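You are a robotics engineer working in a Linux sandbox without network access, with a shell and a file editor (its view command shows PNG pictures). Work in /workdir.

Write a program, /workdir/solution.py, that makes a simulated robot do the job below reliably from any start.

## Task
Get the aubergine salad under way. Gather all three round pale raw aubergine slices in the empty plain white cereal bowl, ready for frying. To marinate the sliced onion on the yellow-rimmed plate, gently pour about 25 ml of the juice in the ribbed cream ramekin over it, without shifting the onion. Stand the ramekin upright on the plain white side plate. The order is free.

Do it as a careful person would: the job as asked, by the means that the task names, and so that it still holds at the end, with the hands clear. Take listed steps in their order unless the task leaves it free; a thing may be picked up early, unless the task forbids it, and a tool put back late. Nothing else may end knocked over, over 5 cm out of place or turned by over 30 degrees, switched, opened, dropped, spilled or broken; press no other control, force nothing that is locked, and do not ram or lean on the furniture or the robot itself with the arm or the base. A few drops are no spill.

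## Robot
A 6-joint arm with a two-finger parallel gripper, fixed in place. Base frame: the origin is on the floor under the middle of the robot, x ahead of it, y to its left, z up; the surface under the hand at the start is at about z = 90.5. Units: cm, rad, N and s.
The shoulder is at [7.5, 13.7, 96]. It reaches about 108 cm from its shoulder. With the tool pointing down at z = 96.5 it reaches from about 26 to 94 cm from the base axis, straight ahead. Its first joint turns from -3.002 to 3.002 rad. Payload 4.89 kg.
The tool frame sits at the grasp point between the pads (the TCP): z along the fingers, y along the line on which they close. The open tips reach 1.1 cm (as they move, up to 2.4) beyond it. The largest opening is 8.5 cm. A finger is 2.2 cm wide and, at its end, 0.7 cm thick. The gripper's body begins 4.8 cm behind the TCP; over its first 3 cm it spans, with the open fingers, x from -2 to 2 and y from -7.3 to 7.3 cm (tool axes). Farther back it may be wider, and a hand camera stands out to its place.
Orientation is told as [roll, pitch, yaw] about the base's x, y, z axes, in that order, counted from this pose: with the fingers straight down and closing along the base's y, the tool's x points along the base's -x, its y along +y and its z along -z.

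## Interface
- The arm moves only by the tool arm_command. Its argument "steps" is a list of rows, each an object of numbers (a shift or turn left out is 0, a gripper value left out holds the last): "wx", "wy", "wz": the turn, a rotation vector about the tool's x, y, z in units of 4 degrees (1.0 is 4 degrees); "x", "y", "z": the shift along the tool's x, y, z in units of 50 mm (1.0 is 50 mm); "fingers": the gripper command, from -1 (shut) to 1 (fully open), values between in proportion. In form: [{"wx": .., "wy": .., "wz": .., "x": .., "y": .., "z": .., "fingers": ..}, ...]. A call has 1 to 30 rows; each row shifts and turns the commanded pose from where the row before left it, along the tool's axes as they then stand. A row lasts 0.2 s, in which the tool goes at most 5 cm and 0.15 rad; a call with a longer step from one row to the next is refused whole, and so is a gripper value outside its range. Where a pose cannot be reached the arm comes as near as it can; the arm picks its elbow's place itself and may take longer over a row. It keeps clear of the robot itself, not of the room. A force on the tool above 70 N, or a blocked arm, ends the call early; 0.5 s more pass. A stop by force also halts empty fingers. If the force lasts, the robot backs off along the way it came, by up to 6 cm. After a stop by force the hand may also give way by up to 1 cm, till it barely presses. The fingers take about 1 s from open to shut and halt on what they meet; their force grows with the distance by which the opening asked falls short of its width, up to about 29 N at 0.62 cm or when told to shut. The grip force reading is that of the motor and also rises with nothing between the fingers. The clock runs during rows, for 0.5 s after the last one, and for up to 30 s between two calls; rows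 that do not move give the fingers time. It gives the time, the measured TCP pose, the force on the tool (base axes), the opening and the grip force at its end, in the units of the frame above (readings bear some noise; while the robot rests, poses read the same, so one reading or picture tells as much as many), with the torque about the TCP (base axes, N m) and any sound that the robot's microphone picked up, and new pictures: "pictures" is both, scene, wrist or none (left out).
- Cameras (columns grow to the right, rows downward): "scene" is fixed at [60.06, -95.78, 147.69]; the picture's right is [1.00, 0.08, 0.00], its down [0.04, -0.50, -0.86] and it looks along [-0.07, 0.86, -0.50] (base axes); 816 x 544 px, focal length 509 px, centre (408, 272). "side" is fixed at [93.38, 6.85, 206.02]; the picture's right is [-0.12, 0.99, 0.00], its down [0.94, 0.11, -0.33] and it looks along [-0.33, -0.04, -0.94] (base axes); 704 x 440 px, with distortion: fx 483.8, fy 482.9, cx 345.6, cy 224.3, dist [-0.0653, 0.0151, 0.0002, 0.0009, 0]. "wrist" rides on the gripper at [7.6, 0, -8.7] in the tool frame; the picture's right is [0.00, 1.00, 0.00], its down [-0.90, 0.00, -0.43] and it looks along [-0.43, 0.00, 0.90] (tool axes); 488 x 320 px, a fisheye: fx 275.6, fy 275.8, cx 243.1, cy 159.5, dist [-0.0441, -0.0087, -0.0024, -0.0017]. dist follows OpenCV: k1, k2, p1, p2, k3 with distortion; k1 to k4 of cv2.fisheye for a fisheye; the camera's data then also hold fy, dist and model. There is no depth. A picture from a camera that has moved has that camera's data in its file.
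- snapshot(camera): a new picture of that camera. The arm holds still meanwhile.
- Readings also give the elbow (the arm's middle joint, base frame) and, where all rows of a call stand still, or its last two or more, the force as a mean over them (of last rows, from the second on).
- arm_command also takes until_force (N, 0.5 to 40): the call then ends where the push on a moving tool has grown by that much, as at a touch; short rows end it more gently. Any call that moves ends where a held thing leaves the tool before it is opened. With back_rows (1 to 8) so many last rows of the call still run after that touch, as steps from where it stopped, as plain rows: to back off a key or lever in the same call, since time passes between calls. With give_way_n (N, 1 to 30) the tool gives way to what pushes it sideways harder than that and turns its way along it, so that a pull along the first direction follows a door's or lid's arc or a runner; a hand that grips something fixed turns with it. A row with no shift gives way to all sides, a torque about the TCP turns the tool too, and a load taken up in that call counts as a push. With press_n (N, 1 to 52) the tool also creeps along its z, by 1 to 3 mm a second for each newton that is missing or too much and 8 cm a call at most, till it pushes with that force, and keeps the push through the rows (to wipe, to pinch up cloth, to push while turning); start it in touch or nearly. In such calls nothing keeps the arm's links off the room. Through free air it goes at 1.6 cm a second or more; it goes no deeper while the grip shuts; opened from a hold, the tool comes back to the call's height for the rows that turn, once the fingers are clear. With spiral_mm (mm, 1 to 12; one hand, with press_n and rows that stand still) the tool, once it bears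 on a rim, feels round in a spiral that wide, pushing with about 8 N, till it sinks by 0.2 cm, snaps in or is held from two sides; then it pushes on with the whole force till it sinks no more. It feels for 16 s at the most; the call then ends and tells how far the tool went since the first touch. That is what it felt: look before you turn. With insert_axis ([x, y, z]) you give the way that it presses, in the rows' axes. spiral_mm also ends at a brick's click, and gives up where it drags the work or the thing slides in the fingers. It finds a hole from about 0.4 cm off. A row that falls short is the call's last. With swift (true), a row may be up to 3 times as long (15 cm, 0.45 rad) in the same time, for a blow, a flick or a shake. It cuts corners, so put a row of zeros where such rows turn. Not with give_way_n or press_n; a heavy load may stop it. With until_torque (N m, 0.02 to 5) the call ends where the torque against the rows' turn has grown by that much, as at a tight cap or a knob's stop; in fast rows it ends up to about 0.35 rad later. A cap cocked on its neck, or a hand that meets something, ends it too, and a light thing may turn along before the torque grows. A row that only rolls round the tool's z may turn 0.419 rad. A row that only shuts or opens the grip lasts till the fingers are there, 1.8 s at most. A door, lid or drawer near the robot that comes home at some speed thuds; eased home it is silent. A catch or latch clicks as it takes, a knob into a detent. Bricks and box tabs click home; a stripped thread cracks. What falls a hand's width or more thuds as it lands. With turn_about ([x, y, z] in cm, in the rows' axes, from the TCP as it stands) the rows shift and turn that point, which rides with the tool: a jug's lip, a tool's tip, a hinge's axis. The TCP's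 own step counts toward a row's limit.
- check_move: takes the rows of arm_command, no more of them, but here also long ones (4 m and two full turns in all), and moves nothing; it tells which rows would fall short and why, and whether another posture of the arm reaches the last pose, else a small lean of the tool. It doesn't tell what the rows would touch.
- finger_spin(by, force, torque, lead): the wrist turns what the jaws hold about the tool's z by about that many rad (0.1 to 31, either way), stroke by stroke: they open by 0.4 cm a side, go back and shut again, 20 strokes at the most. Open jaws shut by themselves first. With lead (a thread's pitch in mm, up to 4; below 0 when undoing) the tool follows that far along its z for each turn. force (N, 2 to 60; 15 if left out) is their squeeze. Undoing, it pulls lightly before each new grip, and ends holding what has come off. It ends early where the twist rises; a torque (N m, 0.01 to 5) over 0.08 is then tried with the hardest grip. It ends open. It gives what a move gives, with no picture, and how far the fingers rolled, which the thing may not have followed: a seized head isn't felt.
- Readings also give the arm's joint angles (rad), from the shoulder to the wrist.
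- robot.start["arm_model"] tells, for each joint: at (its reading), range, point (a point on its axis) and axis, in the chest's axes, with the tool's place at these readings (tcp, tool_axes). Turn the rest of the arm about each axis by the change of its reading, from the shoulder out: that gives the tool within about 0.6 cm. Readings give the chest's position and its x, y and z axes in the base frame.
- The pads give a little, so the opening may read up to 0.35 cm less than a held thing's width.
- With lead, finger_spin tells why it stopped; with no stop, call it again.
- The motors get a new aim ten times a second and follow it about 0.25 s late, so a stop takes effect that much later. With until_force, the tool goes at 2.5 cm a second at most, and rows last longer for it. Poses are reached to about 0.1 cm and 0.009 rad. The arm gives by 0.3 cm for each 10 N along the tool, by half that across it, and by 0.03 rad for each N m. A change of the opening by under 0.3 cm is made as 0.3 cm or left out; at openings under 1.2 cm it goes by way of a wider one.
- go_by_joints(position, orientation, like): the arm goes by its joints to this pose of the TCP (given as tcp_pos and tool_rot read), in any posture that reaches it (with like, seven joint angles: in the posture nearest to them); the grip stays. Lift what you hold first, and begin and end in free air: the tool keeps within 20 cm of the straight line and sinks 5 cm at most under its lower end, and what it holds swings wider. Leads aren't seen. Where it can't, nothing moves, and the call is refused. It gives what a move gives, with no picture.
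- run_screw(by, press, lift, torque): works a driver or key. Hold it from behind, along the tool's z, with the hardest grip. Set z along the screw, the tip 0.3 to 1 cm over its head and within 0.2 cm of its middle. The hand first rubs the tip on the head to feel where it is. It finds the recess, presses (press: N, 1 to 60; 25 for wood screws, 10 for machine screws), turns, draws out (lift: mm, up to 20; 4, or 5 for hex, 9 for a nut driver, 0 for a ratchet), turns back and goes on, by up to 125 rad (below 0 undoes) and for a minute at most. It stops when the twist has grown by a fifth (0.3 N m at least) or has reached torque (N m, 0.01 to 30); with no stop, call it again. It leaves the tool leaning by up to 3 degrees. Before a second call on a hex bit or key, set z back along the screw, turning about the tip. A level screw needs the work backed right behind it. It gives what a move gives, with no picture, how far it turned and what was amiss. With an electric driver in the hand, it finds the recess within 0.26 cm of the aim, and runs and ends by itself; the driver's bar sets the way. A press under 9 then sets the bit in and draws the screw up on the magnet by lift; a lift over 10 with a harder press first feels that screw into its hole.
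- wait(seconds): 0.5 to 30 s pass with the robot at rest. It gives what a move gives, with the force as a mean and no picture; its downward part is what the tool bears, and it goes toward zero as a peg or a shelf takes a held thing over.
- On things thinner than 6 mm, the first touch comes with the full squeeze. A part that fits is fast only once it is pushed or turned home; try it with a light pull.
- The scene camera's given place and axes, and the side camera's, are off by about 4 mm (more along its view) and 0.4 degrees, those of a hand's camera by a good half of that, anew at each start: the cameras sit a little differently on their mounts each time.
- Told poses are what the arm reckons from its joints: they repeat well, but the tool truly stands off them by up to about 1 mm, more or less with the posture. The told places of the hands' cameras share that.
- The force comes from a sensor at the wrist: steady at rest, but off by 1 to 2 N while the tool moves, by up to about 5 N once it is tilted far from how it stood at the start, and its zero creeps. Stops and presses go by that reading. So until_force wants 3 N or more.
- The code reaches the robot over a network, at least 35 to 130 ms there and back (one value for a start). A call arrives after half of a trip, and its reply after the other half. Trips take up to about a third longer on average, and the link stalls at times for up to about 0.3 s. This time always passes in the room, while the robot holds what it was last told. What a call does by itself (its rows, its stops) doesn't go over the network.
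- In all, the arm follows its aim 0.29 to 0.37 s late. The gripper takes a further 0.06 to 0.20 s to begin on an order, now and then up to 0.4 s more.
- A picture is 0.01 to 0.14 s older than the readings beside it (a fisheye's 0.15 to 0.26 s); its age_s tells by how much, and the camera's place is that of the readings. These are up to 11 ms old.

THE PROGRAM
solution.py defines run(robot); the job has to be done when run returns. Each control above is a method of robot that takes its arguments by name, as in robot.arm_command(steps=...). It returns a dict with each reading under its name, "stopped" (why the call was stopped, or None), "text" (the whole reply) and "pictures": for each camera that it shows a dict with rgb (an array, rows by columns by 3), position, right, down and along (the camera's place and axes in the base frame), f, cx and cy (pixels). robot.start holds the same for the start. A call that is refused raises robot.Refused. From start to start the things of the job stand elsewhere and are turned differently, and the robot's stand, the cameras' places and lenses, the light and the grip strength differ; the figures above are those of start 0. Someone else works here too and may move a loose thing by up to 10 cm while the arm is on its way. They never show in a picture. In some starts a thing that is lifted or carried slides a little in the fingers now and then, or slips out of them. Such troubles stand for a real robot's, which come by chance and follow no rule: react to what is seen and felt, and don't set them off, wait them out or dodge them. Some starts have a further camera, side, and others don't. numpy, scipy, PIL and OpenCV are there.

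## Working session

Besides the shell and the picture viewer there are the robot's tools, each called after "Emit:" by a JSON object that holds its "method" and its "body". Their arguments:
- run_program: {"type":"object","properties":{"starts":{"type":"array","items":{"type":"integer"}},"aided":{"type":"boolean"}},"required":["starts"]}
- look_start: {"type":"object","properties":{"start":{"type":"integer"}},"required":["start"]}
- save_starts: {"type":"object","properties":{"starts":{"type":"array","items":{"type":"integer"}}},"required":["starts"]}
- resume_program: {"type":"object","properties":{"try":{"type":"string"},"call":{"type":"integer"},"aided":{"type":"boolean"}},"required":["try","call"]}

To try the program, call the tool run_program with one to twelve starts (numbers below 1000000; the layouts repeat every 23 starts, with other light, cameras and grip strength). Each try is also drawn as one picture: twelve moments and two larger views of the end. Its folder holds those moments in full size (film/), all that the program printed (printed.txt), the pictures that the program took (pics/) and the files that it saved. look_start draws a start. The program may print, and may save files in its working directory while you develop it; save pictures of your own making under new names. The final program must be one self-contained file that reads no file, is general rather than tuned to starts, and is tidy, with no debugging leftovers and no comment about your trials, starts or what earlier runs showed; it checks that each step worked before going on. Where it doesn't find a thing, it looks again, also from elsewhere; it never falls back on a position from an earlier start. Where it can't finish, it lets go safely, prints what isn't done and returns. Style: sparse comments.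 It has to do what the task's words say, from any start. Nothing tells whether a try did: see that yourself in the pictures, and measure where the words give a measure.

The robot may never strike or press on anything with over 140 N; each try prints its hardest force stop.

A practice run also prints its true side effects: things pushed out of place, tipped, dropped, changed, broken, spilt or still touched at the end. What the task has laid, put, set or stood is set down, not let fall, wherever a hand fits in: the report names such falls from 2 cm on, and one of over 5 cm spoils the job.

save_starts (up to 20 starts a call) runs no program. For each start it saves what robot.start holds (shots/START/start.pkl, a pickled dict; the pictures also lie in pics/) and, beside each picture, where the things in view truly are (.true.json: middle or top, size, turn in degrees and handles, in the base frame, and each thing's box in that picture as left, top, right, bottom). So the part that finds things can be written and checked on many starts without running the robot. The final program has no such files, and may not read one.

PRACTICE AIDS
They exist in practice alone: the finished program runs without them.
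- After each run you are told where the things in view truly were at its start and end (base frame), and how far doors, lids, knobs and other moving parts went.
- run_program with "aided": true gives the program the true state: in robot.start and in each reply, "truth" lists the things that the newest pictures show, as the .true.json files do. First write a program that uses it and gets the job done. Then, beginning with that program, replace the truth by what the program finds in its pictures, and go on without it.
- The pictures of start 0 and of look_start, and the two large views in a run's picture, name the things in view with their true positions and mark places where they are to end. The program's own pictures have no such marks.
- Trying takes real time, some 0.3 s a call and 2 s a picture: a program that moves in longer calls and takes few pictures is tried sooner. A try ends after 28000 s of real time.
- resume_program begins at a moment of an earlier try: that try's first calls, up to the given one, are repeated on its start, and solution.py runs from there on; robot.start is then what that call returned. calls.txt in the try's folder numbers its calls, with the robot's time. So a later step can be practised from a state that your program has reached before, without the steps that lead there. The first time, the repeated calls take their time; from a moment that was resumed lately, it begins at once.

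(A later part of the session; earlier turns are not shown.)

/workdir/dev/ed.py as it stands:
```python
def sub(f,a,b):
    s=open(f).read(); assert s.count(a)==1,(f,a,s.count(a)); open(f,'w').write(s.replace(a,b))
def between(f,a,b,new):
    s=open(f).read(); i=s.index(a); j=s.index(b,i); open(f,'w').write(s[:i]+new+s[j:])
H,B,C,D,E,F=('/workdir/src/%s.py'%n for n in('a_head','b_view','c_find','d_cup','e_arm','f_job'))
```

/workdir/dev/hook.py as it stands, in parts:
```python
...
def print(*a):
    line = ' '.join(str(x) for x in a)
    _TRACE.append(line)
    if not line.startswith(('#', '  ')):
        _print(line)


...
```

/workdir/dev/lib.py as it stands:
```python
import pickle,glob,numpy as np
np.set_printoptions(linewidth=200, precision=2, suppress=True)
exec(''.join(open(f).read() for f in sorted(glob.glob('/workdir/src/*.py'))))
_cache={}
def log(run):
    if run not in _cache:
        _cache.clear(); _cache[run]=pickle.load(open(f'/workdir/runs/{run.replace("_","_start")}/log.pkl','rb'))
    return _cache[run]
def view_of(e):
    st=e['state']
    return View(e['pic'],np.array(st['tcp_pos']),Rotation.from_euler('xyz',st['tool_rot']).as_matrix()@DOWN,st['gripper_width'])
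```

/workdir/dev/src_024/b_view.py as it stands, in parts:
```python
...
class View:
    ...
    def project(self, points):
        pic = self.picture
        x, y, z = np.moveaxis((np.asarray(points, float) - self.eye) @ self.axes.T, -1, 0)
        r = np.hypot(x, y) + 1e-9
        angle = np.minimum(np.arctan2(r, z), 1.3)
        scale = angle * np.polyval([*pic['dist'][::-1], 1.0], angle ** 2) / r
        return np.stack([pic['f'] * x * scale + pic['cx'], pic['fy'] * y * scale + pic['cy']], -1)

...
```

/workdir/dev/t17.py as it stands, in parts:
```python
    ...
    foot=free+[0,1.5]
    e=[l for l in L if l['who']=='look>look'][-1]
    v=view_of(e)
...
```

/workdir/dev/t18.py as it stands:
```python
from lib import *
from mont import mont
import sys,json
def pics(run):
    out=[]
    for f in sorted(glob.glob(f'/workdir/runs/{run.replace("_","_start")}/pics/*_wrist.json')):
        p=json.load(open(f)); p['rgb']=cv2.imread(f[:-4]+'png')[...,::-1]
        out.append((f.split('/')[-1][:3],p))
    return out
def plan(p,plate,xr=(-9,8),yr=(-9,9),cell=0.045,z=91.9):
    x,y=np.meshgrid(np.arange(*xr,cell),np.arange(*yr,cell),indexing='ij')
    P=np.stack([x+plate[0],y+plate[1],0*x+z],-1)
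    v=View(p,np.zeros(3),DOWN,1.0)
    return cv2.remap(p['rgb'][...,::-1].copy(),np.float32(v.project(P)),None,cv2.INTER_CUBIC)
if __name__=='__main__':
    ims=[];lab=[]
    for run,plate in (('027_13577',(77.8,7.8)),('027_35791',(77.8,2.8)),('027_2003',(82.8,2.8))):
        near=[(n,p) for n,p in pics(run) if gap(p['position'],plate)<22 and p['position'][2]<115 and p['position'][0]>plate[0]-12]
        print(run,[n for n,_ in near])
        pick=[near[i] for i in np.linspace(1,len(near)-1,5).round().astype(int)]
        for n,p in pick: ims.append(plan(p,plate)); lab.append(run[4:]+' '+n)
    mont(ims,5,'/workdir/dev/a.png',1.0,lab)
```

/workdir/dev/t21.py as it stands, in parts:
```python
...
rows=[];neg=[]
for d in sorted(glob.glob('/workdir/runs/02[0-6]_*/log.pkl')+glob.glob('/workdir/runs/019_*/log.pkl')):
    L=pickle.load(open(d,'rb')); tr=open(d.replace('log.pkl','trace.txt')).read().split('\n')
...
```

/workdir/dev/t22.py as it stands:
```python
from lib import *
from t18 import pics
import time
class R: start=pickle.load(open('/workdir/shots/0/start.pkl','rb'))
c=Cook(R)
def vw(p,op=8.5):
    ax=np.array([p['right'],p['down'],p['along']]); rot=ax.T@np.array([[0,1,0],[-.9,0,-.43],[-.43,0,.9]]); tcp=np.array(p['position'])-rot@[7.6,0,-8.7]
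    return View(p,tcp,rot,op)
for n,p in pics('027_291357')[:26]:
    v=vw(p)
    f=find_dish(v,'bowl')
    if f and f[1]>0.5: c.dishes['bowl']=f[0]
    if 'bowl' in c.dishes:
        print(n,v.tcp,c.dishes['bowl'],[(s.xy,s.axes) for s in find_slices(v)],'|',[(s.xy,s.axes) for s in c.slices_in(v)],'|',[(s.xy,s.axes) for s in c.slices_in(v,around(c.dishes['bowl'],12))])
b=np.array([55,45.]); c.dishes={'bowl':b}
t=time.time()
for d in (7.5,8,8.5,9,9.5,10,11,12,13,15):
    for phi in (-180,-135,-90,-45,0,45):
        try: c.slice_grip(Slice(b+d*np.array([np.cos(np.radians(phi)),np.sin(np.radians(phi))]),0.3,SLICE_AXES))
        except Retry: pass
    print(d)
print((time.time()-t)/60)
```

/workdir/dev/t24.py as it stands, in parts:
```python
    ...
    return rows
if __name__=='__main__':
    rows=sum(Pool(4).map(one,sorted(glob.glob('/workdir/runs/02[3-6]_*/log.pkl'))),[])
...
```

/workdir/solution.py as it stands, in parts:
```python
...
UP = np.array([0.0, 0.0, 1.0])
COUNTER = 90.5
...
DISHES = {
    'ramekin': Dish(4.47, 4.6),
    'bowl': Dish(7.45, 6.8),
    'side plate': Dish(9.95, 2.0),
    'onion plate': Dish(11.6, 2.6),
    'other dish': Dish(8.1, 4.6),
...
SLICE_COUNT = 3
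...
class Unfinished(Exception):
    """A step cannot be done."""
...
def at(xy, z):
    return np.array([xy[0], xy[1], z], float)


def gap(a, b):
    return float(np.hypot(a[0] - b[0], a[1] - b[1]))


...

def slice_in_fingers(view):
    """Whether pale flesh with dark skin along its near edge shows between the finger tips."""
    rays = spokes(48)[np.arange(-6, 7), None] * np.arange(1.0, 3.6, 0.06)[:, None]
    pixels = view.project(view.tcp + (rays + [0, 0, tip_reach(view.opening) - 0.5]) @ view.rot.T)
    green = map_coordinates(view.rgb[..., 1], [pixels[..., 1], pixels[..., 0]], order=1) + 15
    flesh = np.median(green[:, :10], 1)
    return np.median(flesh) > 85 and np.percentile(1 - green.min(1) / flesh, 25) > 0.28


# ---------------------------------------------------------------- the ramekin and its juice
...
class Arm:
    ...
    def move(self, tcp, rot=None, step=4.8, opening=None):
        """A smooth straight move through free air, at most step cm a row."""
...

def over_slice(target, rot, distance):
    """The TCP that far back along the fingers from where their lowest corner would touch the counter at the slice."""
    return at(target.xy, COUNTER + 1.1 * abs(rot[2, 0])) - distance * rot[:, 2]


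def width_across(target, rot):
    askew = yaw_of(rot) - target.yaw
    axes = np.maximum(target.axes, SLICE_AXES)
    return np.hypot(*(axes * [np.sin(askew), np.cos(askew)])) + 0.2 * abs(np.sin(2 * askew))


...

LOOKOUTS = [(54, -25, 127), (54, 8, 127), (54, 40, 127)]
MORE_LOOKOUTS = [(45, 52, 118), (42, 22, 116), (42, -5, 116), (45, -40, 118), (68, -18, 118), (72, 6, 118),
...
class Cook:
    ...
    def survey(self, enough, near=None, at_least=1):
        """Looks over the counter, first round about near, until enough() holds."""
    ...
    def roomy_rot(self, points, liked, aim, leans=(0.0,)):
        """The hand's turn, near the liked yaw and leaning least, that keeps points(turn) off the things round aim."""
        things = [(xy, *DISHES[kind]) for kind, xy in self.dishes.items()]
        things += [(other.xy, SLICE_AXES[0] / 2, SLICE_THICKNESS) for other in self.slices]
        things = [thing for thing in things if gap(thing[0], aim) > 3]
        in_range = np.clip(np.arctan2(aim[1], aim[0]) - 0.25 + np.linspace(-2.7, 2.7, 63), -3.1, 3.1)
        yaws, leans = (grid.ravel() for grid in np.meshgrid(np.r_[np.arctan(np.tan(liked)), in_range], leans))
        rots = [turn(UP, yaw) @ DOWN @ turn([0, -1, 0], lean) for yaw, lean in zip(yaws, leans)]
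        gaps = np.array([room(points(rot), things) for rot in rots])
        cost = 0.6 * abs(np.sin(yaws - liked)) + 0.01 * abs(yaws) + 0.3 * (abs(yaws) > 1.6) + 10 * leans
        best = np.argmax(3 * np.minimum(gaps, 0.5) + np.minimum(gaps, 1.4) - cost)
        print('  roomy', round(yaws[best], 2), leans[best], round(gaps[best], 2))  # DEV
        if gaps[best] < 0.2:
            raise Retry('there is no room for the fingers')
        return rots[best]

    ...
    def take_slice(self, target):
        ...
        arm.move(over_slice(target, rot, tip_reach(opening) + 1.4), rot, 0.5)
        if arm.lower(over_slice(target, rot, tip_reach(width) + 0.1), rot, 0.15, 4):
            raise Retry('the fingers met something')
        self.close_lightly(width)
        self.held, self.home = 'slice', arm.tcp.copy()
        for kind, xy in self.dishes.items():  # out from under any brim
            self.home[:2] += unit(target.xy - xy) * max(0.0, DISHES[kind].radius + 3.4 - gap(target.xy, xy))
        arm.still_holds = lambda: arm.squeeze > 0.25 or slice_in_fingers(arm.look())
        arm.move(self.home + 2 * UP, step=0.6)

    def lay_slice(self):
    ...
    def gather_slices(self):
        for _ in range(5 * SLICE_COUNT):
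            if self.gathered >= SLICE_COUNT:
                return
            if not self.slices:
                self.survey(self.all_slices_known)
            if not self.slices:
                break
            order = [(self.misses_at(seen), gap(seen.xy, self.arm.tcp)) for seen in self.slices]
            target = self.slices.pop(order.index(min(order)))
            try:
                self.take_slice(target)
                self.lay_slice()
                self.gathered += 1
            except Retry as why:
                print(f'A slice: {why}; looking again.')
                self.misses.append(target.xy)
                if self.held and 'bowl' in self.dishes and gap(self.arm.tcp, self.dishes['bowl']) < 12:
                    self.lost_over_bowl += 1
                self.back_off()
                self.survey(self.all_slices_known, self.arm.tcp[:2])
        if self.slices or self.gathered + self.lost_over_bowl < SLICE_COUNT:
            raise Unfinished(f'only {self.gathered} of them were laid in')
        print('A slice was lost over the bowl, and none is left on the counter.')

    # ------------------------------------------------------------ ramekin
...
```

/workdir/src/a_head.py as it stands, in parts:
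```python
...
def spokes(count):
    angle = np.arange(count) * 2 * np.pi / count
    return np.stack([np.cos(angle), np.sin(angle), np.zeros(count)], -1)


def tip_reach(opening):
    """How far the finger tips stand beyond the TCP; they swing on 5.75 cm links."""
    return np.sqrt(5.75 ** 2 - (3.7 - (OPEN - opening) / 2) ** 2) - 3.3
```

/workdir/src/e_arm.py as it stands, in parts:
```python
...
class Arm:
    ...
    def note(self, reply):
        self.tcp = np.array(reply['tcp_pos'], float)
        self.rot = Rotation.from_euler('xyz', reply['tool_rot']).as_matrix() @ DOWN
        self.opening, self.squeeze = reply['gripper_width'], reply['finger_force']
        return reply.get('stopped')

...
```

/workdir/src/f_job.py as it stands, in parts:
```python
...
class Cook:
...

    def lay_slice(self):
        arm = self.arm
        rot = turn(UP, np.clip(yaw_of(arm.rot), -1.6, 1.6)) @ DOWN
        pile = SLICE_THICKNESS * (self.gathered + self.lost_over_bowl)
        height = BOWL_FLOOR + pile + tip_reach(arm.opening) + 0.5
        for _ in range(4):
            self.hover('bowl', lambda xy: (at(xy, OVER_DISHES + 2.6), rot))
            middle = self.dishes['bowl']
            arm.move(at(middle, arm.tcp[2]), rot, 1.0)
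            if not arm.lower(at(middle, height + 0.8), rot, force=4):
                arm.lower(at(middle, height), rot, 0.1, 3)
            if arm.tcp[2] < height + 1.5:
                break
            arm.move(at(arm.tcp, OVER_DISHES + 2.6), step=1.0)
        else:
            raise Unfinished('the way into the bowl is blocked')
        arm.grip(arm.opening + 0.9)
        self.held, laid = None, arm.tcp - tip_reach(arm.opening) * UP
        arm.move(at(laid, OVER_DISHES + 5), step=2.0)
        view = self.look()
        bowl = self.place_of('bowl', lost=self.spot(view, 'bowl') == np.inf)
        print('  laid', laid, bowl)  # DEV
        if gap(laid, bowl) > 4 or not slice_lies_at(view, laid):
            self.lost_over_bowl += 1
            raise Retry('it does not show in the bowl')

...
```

View /workdir/runs/035_start4/film.png

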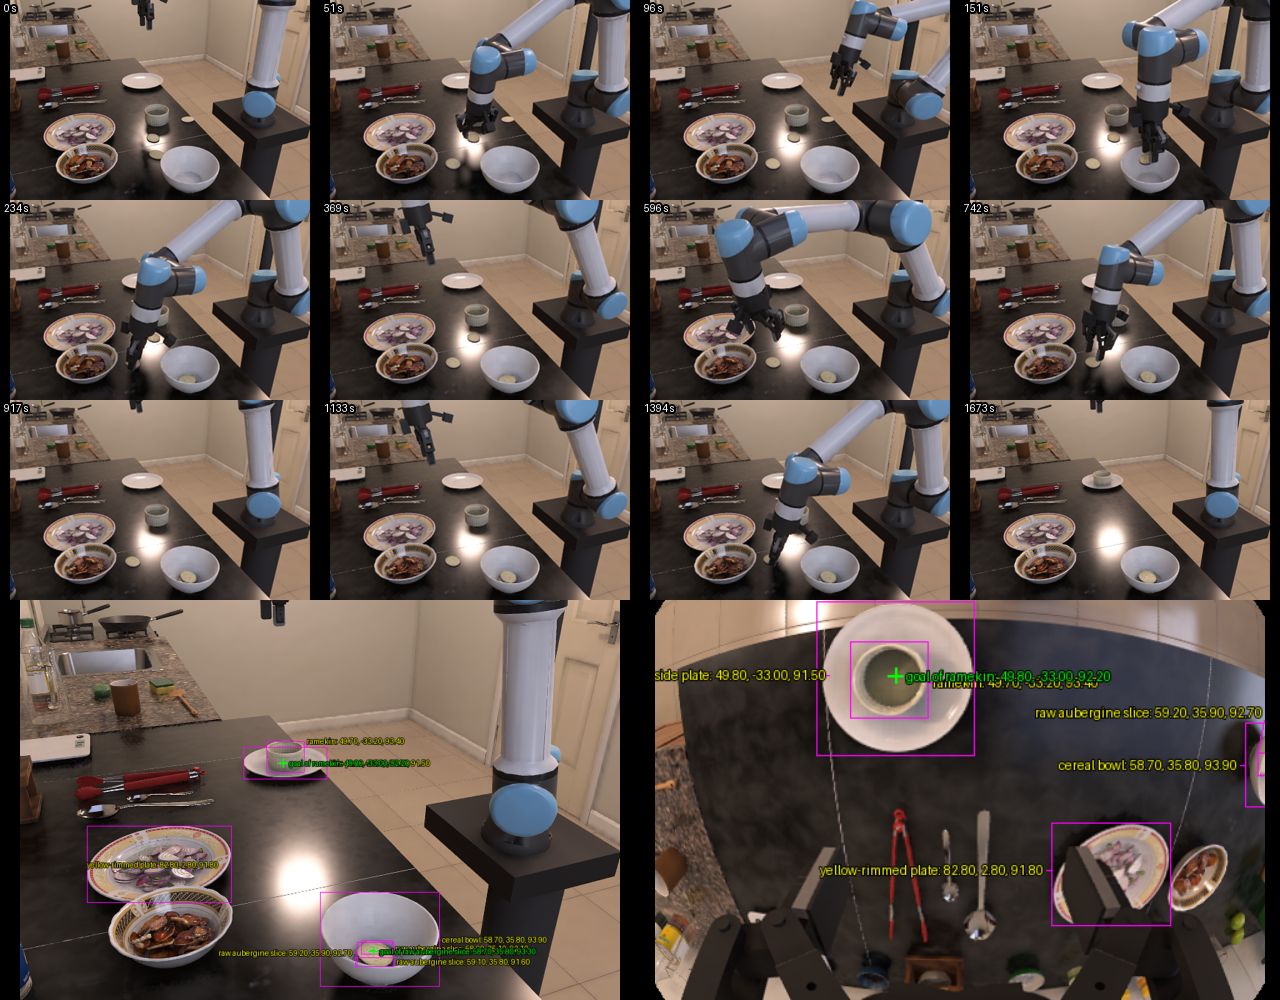

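```bash
cd /workdir/dev; cat > t25.py <<'EOF'
from lib import *
from multiprocessing import Pool
import re
def feat(view):
    rays = spokes(48)[np.arange(-6, 7), None] * np.arange(1.0, 3.6, 0.06)[:, None]
    pixels = view.project(view.tcp + (rays + [0, 0, tip_reach(view.opening) - 0.5]) @ view.rot.T)
    r,g,b = (map_coordinates(view.rgb[..., k], [pixels[..., 1], pixels[..., 0]], order=1) + 15 for k in range(3))
    flesh = np.median(g[:, :10], 1)
    purple=(np.sqrt(r*b)/g-1).max(1)
    return np.median(flesh), np.percentile(1 - g.min(1) / flesh, 25), np.median(purple), np.percentile(purple,25)
def one(d):
    L=pickle.load(open(d,'rb')); rows=[]
    for i,e in enumerate(L):
        v=view_of(e); g=e['state']['finger_force']
        if v.opening<3.3: continue
        rows.append((d.split('/')[-2].replace('start',''),i,e['who'],v.opening,g,v.tcp[2],*feat(v)))
    return rows
if __name__=='__main__':
    rows=sum(Pool(2).map(one,sorted(glob.glob('/workdir/runs/02[0-6]_*/log.pkl')+glob.glob('/workdir/runs/019_*/log.pkl')+glob.glob('/workdir/runs/03[345]_*/log.pkl'))),[])
    pickle.dump(rows,open('held.pkl','wb'))
    pos=[r for r in rows if r[3]<4.9 and r[4]>0.3 and 'lay_slice' in r[2]]
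    neg=[r for r in rows if r[3]>4.9 and r[5]>98]
    P=np.array([r[6:] for r in pos]); N=np.array([r[6:] for r in neg])
    print(len(P),np.percentile(P,[0,1,5,50],axis=0).round(2)); 
    for r in sorted(pos,key=lambda r:r[8])[:6]: print(r[:2],np.round(r[3:],2))
    N2=N[(N[:,0]>85)&(N[:,1]>0.28)]
    print(len(N),len(N2),np.percentile(N2,[50,95,99,100],axis=0).round(2))
    print('doubtful')
    for r in rows:
        if r[3]<4.9 and r[4]<=0.25 and not r[2].endswith('look>look'): print(r[:2],r[2][-24:],np.round(r[3:],2))
EOF
python3 t25.py
```

```text
207 [[119.57   0.38   0.09   0.05]
 [144.82   0.41   0.1    0.06]
 [159.81   0.45   0.12   0.08]
 [226.12   0.57   0.23   0.16]]
('023_47', 5) [  4.03   0.9  101.29 254.69   0.61   0.09   0.06]
('023_47', 13) [  4.2    1.   101.26 166.75   0.52   0.1    0.08]
('023_47', 29) [  4.2    1.2  101.31 175.13   0.55   0.1    0.09]
('023_47', 33) [  4.2    0.7  101.21 164.99   0.55   0.1    0.08]
('023_47', 25) [  4.2    1.   101.28 187.76   0.53   0.1    0.08]
('023_47', 17) [  4.2    0.8  101.29 176.49   0.53   0.11   0.08]
1051 73 [[186.52   0.7    0.07   0.05]
 [255.26   0.84   0.16   0.11]
 [269.     0.87   0.18   0.12]
 [269.15   0.87   0.19   0.14]]
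doubtful
('021_40', 26)  [  4.03   0.2  100.97 263.91   0.83   0.47   0.38]
('021_44', 9)  [  4.02   0.1  101.07  53.92   0.08   0.02   0.01]
('021_44', 11)  [  3.98   0.1  101.03  54.74   0.08   0.02   0.01]
('021_45', 19)  [  4.05   0.   100.96  80.34   0.06   0.07   0.06]
('021_47', 27)  [  4.12   0.   101.03  73.56   0.12   0.01   0.  ]
('021_47', 29)  [  4.12   0.   101.05  73.6    0.11   0.01   0.  ]
('021_47', 31)  [  4.     0.   100.98  68.69   0.1    0.01   0.  ]
('021_47', 33)  [  4.     0.1  101.03  69.51   0.06   0.01  -0.  ]
('021_47', 35)  [  4.     0.1  100.99  69.06   0.06   0.01  -0.  ]
('021_49', 31)  [  4.08   0.2  101.01 242.93   0.79   0.42   0.34]
('024_55', 18) lay_slice>look [  4.03   0.2   95.98 229.87   0.67   0.23   0.15]
('035_0', 5) _slice>hover>travel>look [  3.96   0.1  101.19 174.51   0.07   0.04   0.04]
('035_1', 8) take_slice>look [  3.89   0.    95.1  268.87   0.78   0.22   0.09]
('035_1', 9) _slice>hover>travel>look [  3.89   0.   100.97  76.47   0.04   0.04   0.03]
('035_1', 13) take_slice>look [  3.93   0.1   95.08 265.88   0.75   0.37   0.15]
('035_1', 14) _slice>hover>travel>look [  3.93   0.1  100.97  54.84   0.04   0.03   0.02]
('035_1', 36) lay_slice>look [  4.03   0.1   94.56 155.98   0.58   0.2    0.15]
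('035_1', 54) lay_slice>look [  4.2    0.1   95.09 241.84   0.65   0.22   0.18]
('035_3', 15) lay_slice>look [  4.01   0.1   95.17 209.82   0.65   0.21   0.13]
('035_4', 8) take_slice>look [  3.97   0.1   95.08 154.37   0.75   0.25   0.08]
('035_4', 9) _slice>hover>travel>look [  3.97   0.1  101.01  31.37   0.07   0.02   0.01]
('035_4', 18) take_slice>look [  4.53   0.    94.95 140.48   0.79   0.32   0.14]
('035_4', 19) _slice>hover>travel>look [  4.53   0.   100.97  28.56   0.03   0.04   0.02]
('035_4', 23) take_slice>look [  4.53   0.2   94.91 153.21   0.8    0.3    0.13]
('035_4', 24) _slice>hover>travel>look [  4.53   0.1  100.97  32.87   0.02   0.03   0.02]
('035_4', 42) take_slice>look [  4.56   0.    94.94 141.36   0.75   0.35   0.18]
('035_4', 43) _slice>hover>travel>look [  4.56   0.   100.99  26.21   0.05   0.03   0.03]
('035_4', 69) take_slice>look [  4.77   0.    94.95 157.38   0.79   0.37   0.2 ]
('035_4', 70) _slice>hover>travel>look [  4.77   0.   100.99  26.95   0.04   0.04   0.04]
('035_4', 84) _slice>hover>travel>look [  4.56   0.   100.99  29.07   0.02   0.04   0.03]
('035_4', 98) take_slice>look [  4.28   0.    95.04 146.29   0.77   0.33   0.11]
('035_4', 99) _slice>hover>travel>look [  4.28   0.1  100.97  36.42   0.05   0.03   0.03]
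('035_4', 113) take_slice>look [  3.6    0.2   95.16 141.59   0.77   0.34   0.23]
('035_4', 114) _slice>hover>travel>look [  3.6    0.   101.03  38.2    0.07   0.03   0.03]
('035_5', 8) _slice>hover>travel>look [  3.93   0.1  101.    86.54   0.2   -0.01  -0.01]
('035_5', 14) take_slice>look [  3.84   0.1   95.03 250.69   0.76   0.26   0.05]
('035_5', 15) _slice>hover>travel>look [  3.84   0.   100.99  78.53   0.02   0.02   0.01]
('035_5', 19) take_slice>look [  3.67   0.    95.1  252.78   0.76   0.26   0.07]
('035_5', 20) _slice>hover>travel>look [  3.67   0.2  100.99  56.13   0.09   0.02   0.01]
('035_5', 24) take_slice>look [  3.76   0.    95.04 233.14   0.76   0.25   0.05]
('035_5', 25) _slice>hover>travel>look [  3.76   0.1  100.99  53.09   0.1    0.03   0.01]
('035_5', 39) take_slice>look [  3.84   0.    95.02 258.36   0.76   0.29   0.05]
('035_5', 40) _slice>hover>travel>look [  3.84   0.   101.02  78.7    0.02   0.02   0.02]
('035_5', 60) lay_slice>look [  4.03   0.    94.59 199.27   0.72   0.23   0.16]
('035_5', 77) take_slice>look [  3.89   0.    95.04 194.24   0.75   0.29   0.06]
('035_5', 78) _slice>hover>travel>look [  3.89   0.   101.02  51.26   0.08   0.01   0.01]
('035_5', 92) take_slice>look [  4.72   0.    94.98 242.73   0.77   0.46   0.27]
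('035_5', 93) _slice>hover>travel>look [  4.72   0.   100.96  67.4    0.04   0.01   0.  ]
('035_5', 107) take_slice>look [  3.8    0.1   94.66 234.92   0.8    0.39   0.26]
('035_5', 108) _slice>hover>travel>look [  3.8    0.1  101.04 123.2    0.48   0.01   0.  ]
('035_5', 109) _slice>hover>travel>look [  3.8    0.1  101.17 235.16   0.33   0.01   0.  ]
('035_5', 111) lay_slice>look [  3.8    0.1  101.17 234.66   0.32   0.01   0.  ]
('035_5', 112) lay_slice>look [  3.8    0.1   96.04 186.04   0.58   0.08   0.05]
('035_5', 113) lay_slice>look [  3.8    0.1   95.24 172.45   0.57   0.11   0.08]
```

```bash
cd /workdir/dev; python3 - <<'EOF'
from ed import *
between(C,'def slice_in_fingers','    return np.median(flesh) > 85','''def slice_in_fingers(view):
    """Whether pale flesh with dark purple skin along its near edge shows between the finger tips."""
    rays = spokes(48)[np.arange(-6, 7), None] * np.arange(1.0, 3.6, 0.06)[:, None]
    pixels = view.project(view.tcp + (rays + [0, 0, tip_reach(view.opening) - 0.5]) @ view.rot.T)
    red, green, blue = (map_coordinates(view.rgb[..., k], [pixels[..., 1], pixels[..., 0]], order=1) + 15
                        for k in range(3))
    flesh = np.median(green[:, :10], 1)
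    purple = np.median((np.sqrt(red * blue) / green).max(1)) > 1.05
''')
sub(C,"    return np.median(flesh) > 85 and","    return purple and np.median(flesh) > 85 and")
sub(F,"LOOKOUTS = [(54, -25, 127), (54, 8, 127), (54, 40, 127)]","LOOKOUTS = [(54, -25, 127), (54, 8, 127), (70, 20, 123), (54, 40, 127)]")
sub(F,"        if gaps[best] < 0.2:\n","        if gaps[best] < 0:\n")
sub(F,'''        arm.move(self.home + 2 * UP, step=0.6)
''','''        if gap(self.home, arm.tcp) > 0.2:
            arm.move(self.home, step=0.4)
        arm.move(self.home + 2 * UP, step=0.6)
''')
sub(F,'''            if self.gathered >= SLICE_COUNT:
                return
            if not self.slices:
                self.survey(self.all_slices_known)
''','''            if not self.slices:
                self.survey(self.all_slices_known, at_least=len(LOOKOUTS))
''')
sub(F,'''            raise Unfinished(f'only {self.gathered} of them were laid in')
        print('A slice was lost over the bowl, and none is left on the counter.')
''','''            raise Unfinished(f'{self.gathered} laid in, {len(self.slices)} seen on the counter')
        if self.gathered < SLICE_COUNT:
            print('A slice was lost over the bowl, and none is left on the counter.')
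''')
EOF
cat > x13.py <<'EOF'


_take = Cook.take_slice
_PH = []
_rng = np.random.default_rng(0)


def take_slice(self, target):
    near = [p for p in _PH if gap(p[0], target.xy) < 5]
    if not near:
        for _ in range(200):
            a = _rng.uniform(0, 7)
            d = (8.0, 8.5, 9.0)[len(_PH) % 3]
            xy = target.xy + d * np.array([np.cos(a), np.sin(a)])
            home = target.xy - 9 * np.array([np.cos(a), np.sin(a)])
            if all(gap(home, q) > DISHES[k].radius + 5 for k, q in self.dishes.items()):
                break
        _PH.append((target.xy, xy))
        near = _PH[-1:]
    DISHES['phantom'] = DISHES['bowl']
    self.dishes['phantom'] = near[0][1]
    print('  phantom', gap(near[0][1], target.xy))
    try:
        _take(self, target)
    finally:
        del DISHES['phantom'], self.dishes['phantom']


_spot = Cook.spot
Cook.take_slice = take_slice
Cook.spot = lambda self, view, kind: np.inf if kind == 'phantom' else _spot(self, view, kind)
Cook.with_ramekin = lambda self, step: None
EOF
cd ..; cat src/*.py dev/hook.py dev/x13.py > solution.py
```

```text
(no output)
```

Emit:
{"method": "run_program", "body": {"starts": [1,4,5,6,7,8], "aided": true}}

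```text
start 1: the program ran to its end; ended at 612 s after 425 calls; force stops 0; side effects: none; picture: runs/036_start1/film.png
truly, at the start (base frame, cm): raw aubergine slice middle [54.2, 20.2, 90.8], turned -61.0 degrees; cereal bowl middle [62.0, 41.8, 93.9], turned -75.0 degrees; raw aubergine slice middle [43.9, 29.5, 90.8], turned 87.0 degrees; raw aubergine slice middle [39.6, 15.6, 90.8], turned 34.0 degrees; ramekin middle [43.1, 4.1, 92.8], turned 27.0 degrees; yellow-rimmed plate middle [77.8, 2.8, 91.8], turned -90.0 degrees; side plate middle [49.7, -24.1, 91.5], turned 100.0 degrees; onion sliver middle [72.0, 3.0, 91.7], turned 69.0 degrees; inner onion layer middle [72.5, 0.1, 92.0], turned -48.0 degrees; middle onion layer middle [72.7, 0.1, 91.9], turned -48.0 degrees; outer onion layer middle [72.0, 1.7, 91.5], turned -35.0 degrees; outer onion layer middle [73.1, 3.9, 92.0], turned 100.0 degrees; outer onion layer middle [73.0, 0.2, 91.9], turned -48.0 degrees; outer onion layer middle [73.6, -2.0, 91.5], turned 126.0 degrees; red onion piece middle [74.3, 5.5, 92.1], turned -123.0 degrees; onion heart middle [75.9, 2.5, 92.8], turned -64.0 degrees
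truly, at the end (base frame, cm): raw aubergine slice middle [62.2, 41.9, 91.6], turned -60.0 degrees; cereal bowl middle [62.0, 41.8, 93.9], turned -75.0 degrees; raw aubergine slice middle [62.1, 41.7, 92.7], turned 100.0 degrees; raw aubergine slice middle [62.1, 41.9, 92.1], turned 27.0 degrees; ramekin middle [43.1, 4.1, 92.8], turned 27.0 degrees; yellow-rimmed plate middle [77.8, 2.8, 91.8], turned -90.0 degrees; side plate middle [49.7, -24.1, 91.5], turned 100.0 degrees; teaspoon middle [75.0, -26.5, 91.2], turned 3.0 degrees; tongs middle [78.7, -32.6, 92.0], turned -2.0 degrees
truly, parts that move: top drawer slides from 0 (shut) to 475 (open) mm: 0 at the start, 0 to 0 on the way, 0 at the end
A slice: it slipped out of the fingers; looking again.
A slice: it is not where it was; looking again.
A slice: it slipped out of the fingers; looking again.
A slice: it slipped out of the fingers; looking again.
3 slices laid in the bowl, 0.0 ml of juice poured.

start 4: the program ran to its end; ended at 997 s after 581 calls; force stops 0; side effects: none; picture: runs/036_start4/film.png
truly, at the start (base frame, cm): raw aubergine slice middle [60.6, 12.9, 90.8], turned -79.0 degrees; cereal bowl middle [58.7, 35.8, 93.9], turned 4.0 degrees; raw aubergine slice middle [44.4, 6.0, 90.8], turned 2.0 degrees; raw aubergine slice middle [62.5, 21.8, 90.8], turned 124.0 degrees; ramekin middle [55.4, 2.2, 92.8], turned -38.0 degrees; yellow-rimmed plate middle [82.8, 2.8, 91.8], turned -90.0 degrees; side plate middle [49.8, -33.0, 91.5], turned -94.0 degrees; teaspoon middle [80.0, -26.5, 91.2], turned 3.0 degrees; tongs middle [83.7, -32.6, 92.0], turned -2.0 degrees
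truly, at the end (base frame, cm): raw aubergine slice middle [59.3, 35.8, 92.1], turned -84.0 degrees; cereal bowl middle [58.7, 35.8, 93.9], turned 4.0 degrees; raw aubergine slice middle [59.1, 35.3, 91.6], turned -6.0 degrees; raw aubergine slice middle [62.5, 21.8, 90.8], turned 124.0 degrees; ramekin middle [55.4, 2.2, 92.8], turned -38.0 degrees; yellow-rimmed plate middle [82.8, 2.8, 91.8], turned -90.0 degrees; side plate middle [49.8, -33.0, 91.5], turned -94.0 degrees
A slice: there is no room for the fingers; looking again.
A slice: it slipped out of the fingers; looking again.
A slice: it slipped out of the fingers; looking again.
A slice: there is no room for the fingers; looking again.
A slice: there is no room for the fingers; looking again.
A slice: there is no room for the fingers; looking again.
A slice: there is no room for the fingers; looking again.
A slice: there is no room for the fingers; looking again.
A slice: there is no room for the fingers; looking again.
A slice: there is no room for the fingers; looking again.
A slice: there is no room for the fingers; looking again.
A slice: there is no room for the fingers; looking again.
A slice: there is no room for the fingers; looking again.
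Not done: the slices are not all in the bowl (2 laid in, 1 seen on the counter).
2 slices laid in the bowl, 0.0 ml of juice poured.

start 5: the program ran to its end; ended at 2390 s after 1727 calls; force stops 0; side effects: none; picture: runs/036_start5/film.png
truly, at the start (base frame, cm): raw aubergine slice middle [62.9, 24.1, 90.8], turned -105.0 degrees; cereal bowl middle [55.7, 46.8, 93.9], turned -86.0 degrees; raw aubergine slice middle [51.5, 28.6, 90.8], turned 65.0 degrees; raw aubergine slice middle [51.3, 13.1, 90.8], turned -41.0 degrees; ramekin middle [57.3, -0.1, 92.8], turned 116.0 degrees; yellow-rimmed plate middle [82.8, 2.8, 91.8], turned -90.0 degrees; side plate middle [52.8, -36.8, 91.5], turned -74.0 degrees
truly, at the end (base frame, cm): raw aubergine slice middle [56.1, 47.1, 91.6], turned -114.0 degrees; cereal bowl middle [55.7, 46.8, 93.9], turned -86.0 degrees; raw aubergine slice middle [55.5, 47.0, 92.1], turned 59.0 degrees; raw aubergine slice middle [47.4, 16.5, 90.8], turned -26.0 degrees; ramekin middle [57.3, -0.1, 92.8], turned 116.0 degrees; yellow-rimmed plate middle [82.8, 2.8, 91.8], turned -90.0 degrees; side plate middle [52.8, -36.8, 91.5], turned -74.0 degrees
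A slice: it slipped out of the fingers; looking again.
A slice: it slipped out of the fingers; looking again.
A slice: it slipped out of the fingers; looking again.
A slice: it is not between the fingers; looking again.
A slice: it slipped out of the fingers; looking again.
A slice: it slipped out of the fingers; looking again.
A slice: it slipped out of the fingers; looking again.
A slice: it slipped out of the fingers; looking again.
A slice: it slipped out of the fingers; looking again.
A slice: it slipped out of the fingers; looking again.
A slice: it slipped out of the fingers; looking again.
A slice: it slipped out of the fingers; looking again.
A slice: it slipped out of the fingers; looking again.
Not done: the slices are not all in the bowl (2 laid in, 1 seen on the counter).
2 slices laid in the bowl, 0.0 ml of juice poured.

start 6: the program ran to its end; ended at 272 s after 183 calls; force stops 0; side effects: none; picture: runs/036_start6/film.png
truly, at the start (base frame, cm): raw aubergine slice middle [60.1, 22.4, 90.8], turned 72.0 degrees; cereal bowl middle [52.6, 43.8, 93.9], turned 160.0 degrees; raw aubergine slice middle [67.4, 23.3, 90.8], turned -2.0 degrees; raw aubergine slice middle [45.5, 23.0, 90.8], turned -70.0 degrees; ramekin middle [58.5, 0.2, 92.8], turned 2.0 degrees; yellow-rimmed plate middle [82.8, -2.2, 91.8], turned -90.0 degrees; side plate middle [55.7, -20.6, 91.5], turned -88.0 degrees; outer onion layer middle [78.1, -1.1, 92.0], turned 100.0 degrees; outer onion layer middle [77.0, -3.3, 91.5], turned -35.0 degrees; middle onion layer middle [77.7, -4.9, 91.9], turned -48.0 degrees; outer onion layer middle [78.0, -4.8, 91.9], turned -48.0 degrees; red onion piece middle [79.3, 0.5, 92.1], turned -123.0 degrees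; inner onion layer middle [79.9, 1.7, 92.1], turned -48.0 degrees; middle onion layer middle [80.0, 1.8, 92.1], turned -47.0 degrees; outer onion layer middle [80.2, 1.9, 92.2], turned -47.0 degrees; inner onion layer middle [81.2, -2.5, 92.8], turned -64.0 degrees
truly, at the end (base frame, cm): raw aubergine slice middle [52.1, 43.6, 91.6], turned 91.0 degrees; cereal bowl middle [52.6, 43.8, 93.9], turned 160.0 degrees; raw aubergine slice middle [52.8, 43.5, 92.7], turned -2.0 degrees; raw aubergine slice middle [52.8, 43.9, 92.1], turned -87.0 degrees; ramekin middle [58.5, 0.2, 92.8], turned 2.0 degrees; yellow-rimmed plate middle [82.8, -2.2, 91.8], turned -90.0 degrees; side plate middle [55.7, -20.6, 91.5], turned -88.0 degrees
truly, parts that move: top drawer slides from 0 (shut) to 475 (open) mm: 0 at the start, 0 to 0 on the way, 0 at the end; second drawer slides from 0 (shut) to 475 (open) mm: 0 at the start, 0 to 0 on the way, 0 at the end
3 slices laid in the bowl, 0.0 ml of juice poured.

start 7: the program ran to its end; ended at 732 s after 511 calls; force stops 0; side effects: none; picture: runs/036_start7/film.png
truly, at the start (base frame, cm): raw aubergine slice middle [60.6, 24.3, 90.8], turned -64.0 degrees; cereal bowl middle [58.3, 46.6, 93.9], turned 172.0 degrees; raw aubergine slice middle [45.0, 25.1, 90.8], turned -100.0 degrees; raw aubergine slice middle [48.3, 33.5, 90.8], turned -95.0 degrees; ramekin middle [52.0, 9.2, 92.8], turned -151.0 degrees; yellow-rimmed plate middle [77.8, 7.8, 91.8], turned -90.0 degrees; side plate middle [51.5, -35.3, 91.5], turned 165.0 degrees
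truly, at the end (base frame, cm): raw aubergine slice middle [58.2, 46.6, 92.7], turned -68.0 degrees; cereal bowl middle [58.3, 46.6, 93.9], turned 172.0 degrees; raw aubergine slice middle [58.3, 46.5, 91.6], turned -101.0 degrees; raw aubergine slice middle [58.4, 46.5, 92.1], turned -107.0 degrees; ramekin middle [52.0, 9.2, 92.8], turned -151.0 degrees; yellow-rimmed plate middle [77.8, 7.8, 91.8], turned -90.0 degrees; side plate middle [51.5, -35.3, 91.5], turned 165.0 degrees; tongs middle [78.7, -27.6, 92.0], turned -2.0 degrees; teaspoon middle [75.0, -21.5, 91.2], turned 3.0 degrees
truly, parts that move: top drawer slides from 0 (shut) to 475 (open) mm: 0 at the start, 0 to 0 on the way, 0 at the end
A slice: it slipped out of the fingers; looking again.
A slice: it slipped out of the fingers; looking again.
A slice: it slipped out of the fingers; looking again.
A slice: it slipped out of the fingers; looking again.
3 slices laid in the bowl, 0.0 ml of juice poured.

start 8: the program ran to its end; ended at 334 s after 228 calls; force stops 0; side effects: none; picture: runs/036_start8/film.png
truly, at the start (base frame, cm): raw aubergine slice middle [49.2, 35.3, 90.8], turned 42.0 degrees; cereal bowl middle [65.9, 43.9, 93.9], turned 47.0 degrees; raw aubergine slice middle [46.1, 0.0, 90.8], turned 142.0 degrees; raw aubergine slice middle [48.3, 11.2, 90.8], turned 17.0 degrees; ramekin middle [59.2, -1.6, 92.8], turned -122.0 degrees; yellow-rimmed plate middle [82.8, 2.8, 91.8], turned -90.0 degrees; side plate middle [56.9, -38.0, 91.5], turned 167.0 degrees
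truly, at the end (base frame, cm): raw aubergine slice middle [65.9, 44.1, 91.6], turned 64.0 degrees; cereal bowl middle [65.9, 43.9, 93.9], turned 47.0 degrees; raw aubergine slice middle [65.6, 43.9, 92.7], turned 144.0 degrees; raw aubergine slice middle [65.7, 44.0, 92.1], turned 15.0 degrees; ramekin middle [59.2, -1.6, 92.8], turned -122.0 degrees; yellow-rimmed plate middle [82.8, 2.8, 91.8], turned -90.0 degrees; side plate middle [56.9, -38.0, 91.5], turned 167.0 degrees
truly, parts that move: top drawer slides from 0 (shut) to 475 (open) mm: 0 at the start, 0 to 0 on the way, 0 at the end
3 slices laid in the bowl, 0.0 ml of juice poured.
```

```bash
cd /workdir/dev; cat > t26.py <<'EOF'
import re,sys,pickle,glob,numpy as np
for d in sorted(glob.glob(f'/workdir/runs/{sys.argv[1]}*/')):
    L=pickle.load(open(d+'log.pkl','rb')); print('==',d.split('/')[-2]); cur=None
    for l in open(d+'trace.txt'):
        m=re.match(r'#\d+ pic (\d+)',l)
        if m: pic=int(m[1])
        if l.startswith('  roomy'): ro=l.split()[1:]
        if l.startswith('  slice'):
            xy=np.array([float(x) for x in re.search(r'xy=array\(\[(.*?)\]',l)[1].split(',')])
            T=min((t for t in L[pic]['truth'] if 'raw' in t['name']),key=lambda t:np.hypot(*(t['centre'][:2]-xy)))
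            yaw=float(ro[0]); ex=np.array([-np.cos(yaw),-np.sin(yaw)]); ey=np.array([-np.sin(yaw),np.cos(yaw)]); e=xy-T['centre'][:2]
            ask=(np.degrees(yaw)-T['yaw']+90)%180-90
            cur=f"lean {ro[1]} gap {ro[2]} askew {ask:4.0f} err x{e@ex:5.2f} y{e@ey:5.2f} ax {re.search(r'axes=array.(.*?)]',l)[1]}"; n=0; z0=None
        m=re.match(r'#\d+ t\S+ (\S+) n\d+ p\[(.*?)\].* w(\S+) g(\S+)',l)
        if m and cur:
            z=float(m[2].split(',')[2])
            if 'close_lightly' in m[1]: n+=1; z0=z0 or z; last=f'steps {(n+1)//2} z0 {z0} dz {z-z0:.2f} w{m[3]} g{m[4]}'; after=[]
            elif n and len(after)<3: after.append(m[4])
        if cur and l.startswith(('A slice','  laid')):
            print(cur,last if n else '',after if n else '','OK' if 'laid' in l else l[9:20]); cur=None
EOF
python3 t26.py 036; python3 t26.py 035 | grep -v "lean 0.28"
```

```text
== 036_start1
lean 0.28 gap 0.68 askew   -7 err x 0.33 y 0.10 ax [4.92, 3.96 steps 9 z0 93.12 dz -0.06 w3.93 g1.3 ['0.0'] it slipped 
lean 0.14 gap 0.51 askew   71 err x 0.33 y 0.05 ax [4.94, 3.99 steps 6 z0 92.86 dz 0.02 w5.04 g1.0 ['0.1', '1.0', '0.8'] OK
lean 0.28 gap 0.42 askew  -22 err x 0.25 y 0.05 ax [4.93, 4.06 steps 8 z0 93.05 dz 0.02 w4.12 g1.3 ['0.0'] it slipped 
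lean 0.21 gap 0.66 askew  -14 err x 0.27 y 0.12 ax [4.99, 3.99 steps 6 z0 93.02 dz -0.02 w3.99 g0.8 ['0.1'] it slipped 
lean 0.07 gap 0.5 askew  -22 err x 0.15 y 0.06 ax [4.98, 4.07 steps 4 z0 92.86 dz 0.01 w4.24 g1.1 ['0.9', '0.7', '0.5'] OK
lean 0.14 gap 0.44 askew  -12 err x 0.29 y 0.11 ax [5.02, 3.89 steps 6 z0 92.9 dz 0.02 w3.99 g1.6 ['1.4', '1.0', '1.5'] OK
== 036_start4
lean 0.21 gap 0.39 askew  -88 err x 0.30 y-0.12 ax [4.68, 3.78 steps 2 z0 92.85 dz 0.00 w5.12 g2.0 ['0.1'] it slipped 
lean 0.14 gap 0.8 askew  -29 err x 0.28 y-0.18 ax [4.72, 3.77 steps 5 z0 92.95 dz 0.02 w4.28 g1.0 ['0.0'] it slipped 
lean 0.14 gap 0.86 askew  -24 err x 0.29 y-0.14 ax [4.72, 3.77 steps 6 z0 92.94 dz 0.01 w4.15 g0.5 ['0.6', '0.9', '0.9'] OK
lean 0.14 gap 0.49 askew  -84 err x 0.33 y-0.13 ax [4.68, 3.78 steps 2 z0 92.78 dz 0.01 w5.12 g1.6 ['1.0', '1.2', '1.5'] OK
== 036_start5
lean 0.21 gap 0.46 askew  -63 err x 0.58 y 0.04 ax [4.81, 3.81 steps 13 z0 92.92 dz 0.02 w4.64 g0.2 ['0.1'] it slipped 
lean 0.14 gap 0.63 askew   39 err x 0.49 y 0.11 ax [4.85, 3.83 steps 9 z0 92.95 dz 0.06 w4.47 g0.8 ['0.0'] it slipped 
lean 0.14 gap 0.43 askew  -53 err x 0.53 y 0.09 ax [4.85, 3.89 steps 10 z0 92.93 dz 0.05 w4.43 g2.7 ['1.8', '1.4', '0.9'] OK
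lean 0.07 gap 0.51 askew   34 err x 0.41 y 0.12 ax [4.89, 3.85 steps 5 z0 92.85 dz 0.01 w4.56 g0.1 ['0.8', '1.1', '0.8'] OK
lean 0.28 gap 0.83 askew  -62 err x 0.61 y 0.06 ax [4.77, 3.76 steps 17 z0 92.86 dz 0.06 w4.51 g2.4 ['0.0'] it slipped 
lean 0.21 gap 0.57 askew  -74 err x 0.46 y 0.24 ax [4.8 , 3.92   it is not b
lean 0.28 gap 0.45 askew   42 err x 0.60 y 0.07 ax [4.83, 3.87 steps 16 z0 92.93 dz 0.00 w4.28 g0.7 ['0.0'] it slipped 
lean 0.28 gap 0.5 askew   39 err x 0.68 y 0.12 ax [4.84, 3.88 steps 22 z0 92.98 dz 0.08 w3.97 g0.5 ['0.0'] it slipped 
lean 0.28 gap 0.2 askew   35 err x 0.65 y 0.15 ax [4.81, 3.89 steps 15 z0 92.98 dz 0.08 w4.07 g2.0 ['0.2'] it slipped 
lean 0.28 gap 0.36 askew   37 err x 0.62 y 0.04 ax [4.84, 3.88 steps 18 z0 93.03 dz -0.03 w4.16 g2.3 ['0.0'] it slipped 
lean 0.28 gap 0.47 askew   40 err x 0.53 y 0.11 ax [4.86, 3.9  steps 14 z0 92.95 dz 0.00 w4.33 g1.2 ['0.2'] it slipped 
lean 0.28 gap 0.53 askew   33 err x 0.62 y 0.13 ax [4.82, 3.89 steps 15 z0 92.96 dz 0.05 w4.12 g1.0 ['0.1'] it slipped 
lean 0.28 gap 0.52 askew   33 err x 0.53 y 0.07 ax [4.81, 3.91 steps 17 z0 93.03 dz 0.11 w3.93 g1.2 ['0.1'] it slipped 
lean 0.28 gap 0.6 askew   32 err x 0.57 y 0.06 ax [4.8, 3.9 steps 13 z0 92.96 dz 0.04 w4.16 g0.4 ['0.0'] it slipped 
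lean 0.28 gap 0.58 askew   32 err x 0.55 y 0.11 ax [4.81, 3.91 steps 10 z0 92.93 dz 0.02 w4.28 g0.6 ['0.1'] it slipped 
== 036_start6
lean 0.28 gap 0.66 askew   -0 err x-0.06 y-0.41 ax [4.79, 3.99 steps 6 z0 93.05 dz 0.02 w3.99 g1.3 ['1.4', '1.4', '1.6'] OK
lean 0.28 gap 0.32 askew   -3 err x 0.00 y-0.24 ax [4.77, 3.96 steps 3 z0 93.04 dz 0.01 w4.03 g1.4 ['0.8', '1.3', '1.3'] OK
lean 0.21 gap 0.7 askew   11 err x 0.02 y-0.35 ax [5.01, 3.96 steps 6 z0 92.96 dz 0.02 w4.13 g1.3 ['0.8', '1.0', '0.4'] OK
== 036_start7
lean 0.28 gap 0.65 askew  -38 err x 0.16 y-0.12 ax [5.03, 3.92 steps 9 z0 93.01 dz 0.03 w4.29 g1.2 ['0.0'] it slipped 
lean 0.21 gap 0.73 askew   20 err x 0.17 y-0.02 ax [4.94, 4.01 steps 6 z0 93.02 dz 0.00 w4.14 g0.8 ['0.0'] it slipped 
lean 0.14 gap 0.43 askew  -60 err x 0.20 y-0.06 ax [5.05, 4.02 steps 5 z0 92.82 dz 0.01 w4.86 g0.3 ['0.5', '0.7', '0.5'] OK
lean 0.07 gap 0.52 askew   21 err x 0.12 y 0.01 ax [4.99, 4.05 steps 5 z0 92.89 dz 0.00 w4.22 g0.7 ['0.5', '0.6', '0.2'] OK
lean 0.28 gap 0.78 askew  -34 err x 0.19 y-0.13 ax [5.02, 3.94 steps 11 z0 92.98 dz 0.03 w4.22 g0.8 ['0.1'] it slipped 
lean 0.21 gap 0.46 askew  -18 err x 0.09 y-0.19 ax [5.02, 4.05 steps 5 z0 93.02 dz 0.02 w4.1 g0.9 ['0.1'] it slipped 
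lean 0.14 gap 0.64 askew  -26 err x 0.15 y-0.12 ax [5.03, 4.05 steps 7 z0 92.9 dz 0.00 w4.14 g0.7 ['1.2', '1.4', '1.0'] OK
== 036_start8
lean 0.28 gap 0.28 askew   30 err x-0.37 y 0.03 ax [5.14, 4.16 steps 8 z0 92.9 dz 0.01 w4.4 g0.9 ['0.8', '0.7', '0.7'] OK
lean 0.28 gap 0.72 askew   -1 err x-0.23 y 0.03 ax [5.19, 4.22 steps 6 z0 92.97 dz 0.02 w4.0 g1.6 ['1.5', '1.1', '1.4'] OK
lean 0.21 gap 0.76 askew   39 err x-0.23 y 0.03 ax [5.27, 4.13 steps 9 z0 92.91 dz 0.03 w4.55 g1.1 ['1.2', '1.3', '0.9'] OK
== 035_start0
lean 0.21 gap 8.04 askew    0 err x 0.10 y-0.07 ax [4.91, 3.98 steps 1 z0 92.93 dz 0.00 w4.08 g0.8 ['1.4', '0.7', '0.4'] OK
== 035_start1
lean 0.21 gap 1.3 askew  -16 err x 0.25 y 0.11 ax [4.93, 4.05 steps 5 z0 92.97 dz 0.03 w4.12 g0.5 ['0.9', '0.7', '0.8'] OK
== 035_start2
lean 0.21 gap 3.17 askew   -5 err x-0.11 y-0.01 ax [4.88, 3.91 steps 3 z0 93.05 dz 0.00 w4.03 g0.9 ['0.9', '1.1', '1.1'] OK
== 035_start3
lean 0.21 gap 3.6 askew   -6 err x-0.36 y-0.08 ax [5.13, 4.16 steps 2 z0 92.96 dz 0.01 w4.08 g0.7 ['0.6', '0.9', '1.5'] OK
== 035_start4
lean 0.21 gap 1.44 askew   39 err x 0.33 y-0.21 ax [4.71, 3.78 steps 7 z0 92.98 dz 0.03 w4.53 g0.9 ['0.0', '0.0'] it slipped 
lean 0.21 gap 1.53 askew   39 err x 0.31 y-0.22 ax [4.71, 3.79 steps 6 z0 92.96 dz 0.02 w4.56 g0.5 ['0.1', '0.1'] it slipped 
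lean 0.21 gap 4.7 askew   -7 err x 0.28 y-0.27 ax [4.7 , 3.79 steps 3 z0 93.07 dz 0.00 w4.0 g0.7 ['1.5', '1.0', '1.3'] OK
== 035_start5
lean 0.21 gap 3.47 askew   19 err x 0.50 y 0.08 ax [4.86, 3.81 steps 9 z0 92.97 dz 0.04 w4.12 g0.6 ['0.3', '1.1', '0.6'] OK
```

```bash
cd /workdir/dev; python3 - <<'EOF'
from ed import *
between(E,'def over_slice','def width_across','''def over_slice(target, rot, distance):
    """The TCP that far back along the fingers from the counter; leaning fingers grip near their lower corner."""
    lean = abs(rot[2, 0])
    return at(target.xy, COUNTER + (0.9 - 2.2 * lean) * lean) - rot @ [2.2 * lean, 0.0, distance]


''')
sub(F,"        if gaps[best] < 0:\n","        if gaps[best] < -0.2:\n")
sub(F,'''        if gap(self.home, arm.tcp) > 0.2:
            arm.move(self.home, step=0.4)
''','')
EOF
sed -i 's/d = (8.0, 8.5, 9.0)/d = (8.3, 8.7, 9.2)/; s/> DISHES\[k\].radius + 5 for/> DISHES[k].radius + 7 for/' x13.py
cd ..; cat src/*.py dev/hook.py dev/x13.py > solution.py; cd dev; python3 t22.py | grep -A200 roomy | tr '\n' ' ' | sed 's/  roomy/;/g' | fold -w 200 | head -4
```

```text
; 0.07 0.28 -0.72 ; 0.69 0.28 -0.71 ; 1.48 0.28 -0.72 ; 2.42 0.28 -0.72 ; 3.07 0.28 -0.72 ; -2.25 0.28 -0.71 7.5 ; 0.08 0.28 -0.22 ; 0.68 0.28 -0.22 ; 1.47 0.28 -0.22 ; 2.42 0.28 -0.22 ; 3.07 0.28 -0.
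22 ; -2.25 0.28 -0.22 8 ; 0.08 0.28 0.28 ; 0.68 0.28 0.27 ; 1.47 0.28 0.27 ; 2.41 0.28 0.28 ; 3.07 0.28 0.28 ; -2.25 0.28 0.27 8.5 ; 0.09 0.21 0.47 ; 0.68 0.21 0.46 ; 1.55 0.21 0.47 ; 2.4 0.21 0.47 ; 
3.06 0.21 0.47 ; -2.25 0.21 0.46 9 ; 0.09 0.07 0.38 ; 0.68 0.14 0.67 ; 1.54 0.07 0.38 ; 2.4 0.07 0.38 ; 3.06 0.07 0.38 ; -2.25 0.14 0.68 9.5 ; 0.1 0.0 0.54 ; 0.68 0.0 0.53 ; 1.54 0.0 0.55 ; 2.39 0.0 0
.55 ; 3.06 0.0 0.56 ; -2.25 0.0 0.53 10 ; 0.11 0.0 1.5 ; 0.68 0.0 1.51 ; 1.44 0.0 1.46 ; 2.46 0.0 1.51 ; 3.05 0.0 1.53 ; -2.25 0.0 1.51 11 ; 0.3 0.0 2.01 ; 0.42 0.0 1.76 ; 1.16 0.0 1.58 ; 2.8 0.0 1.4 
```

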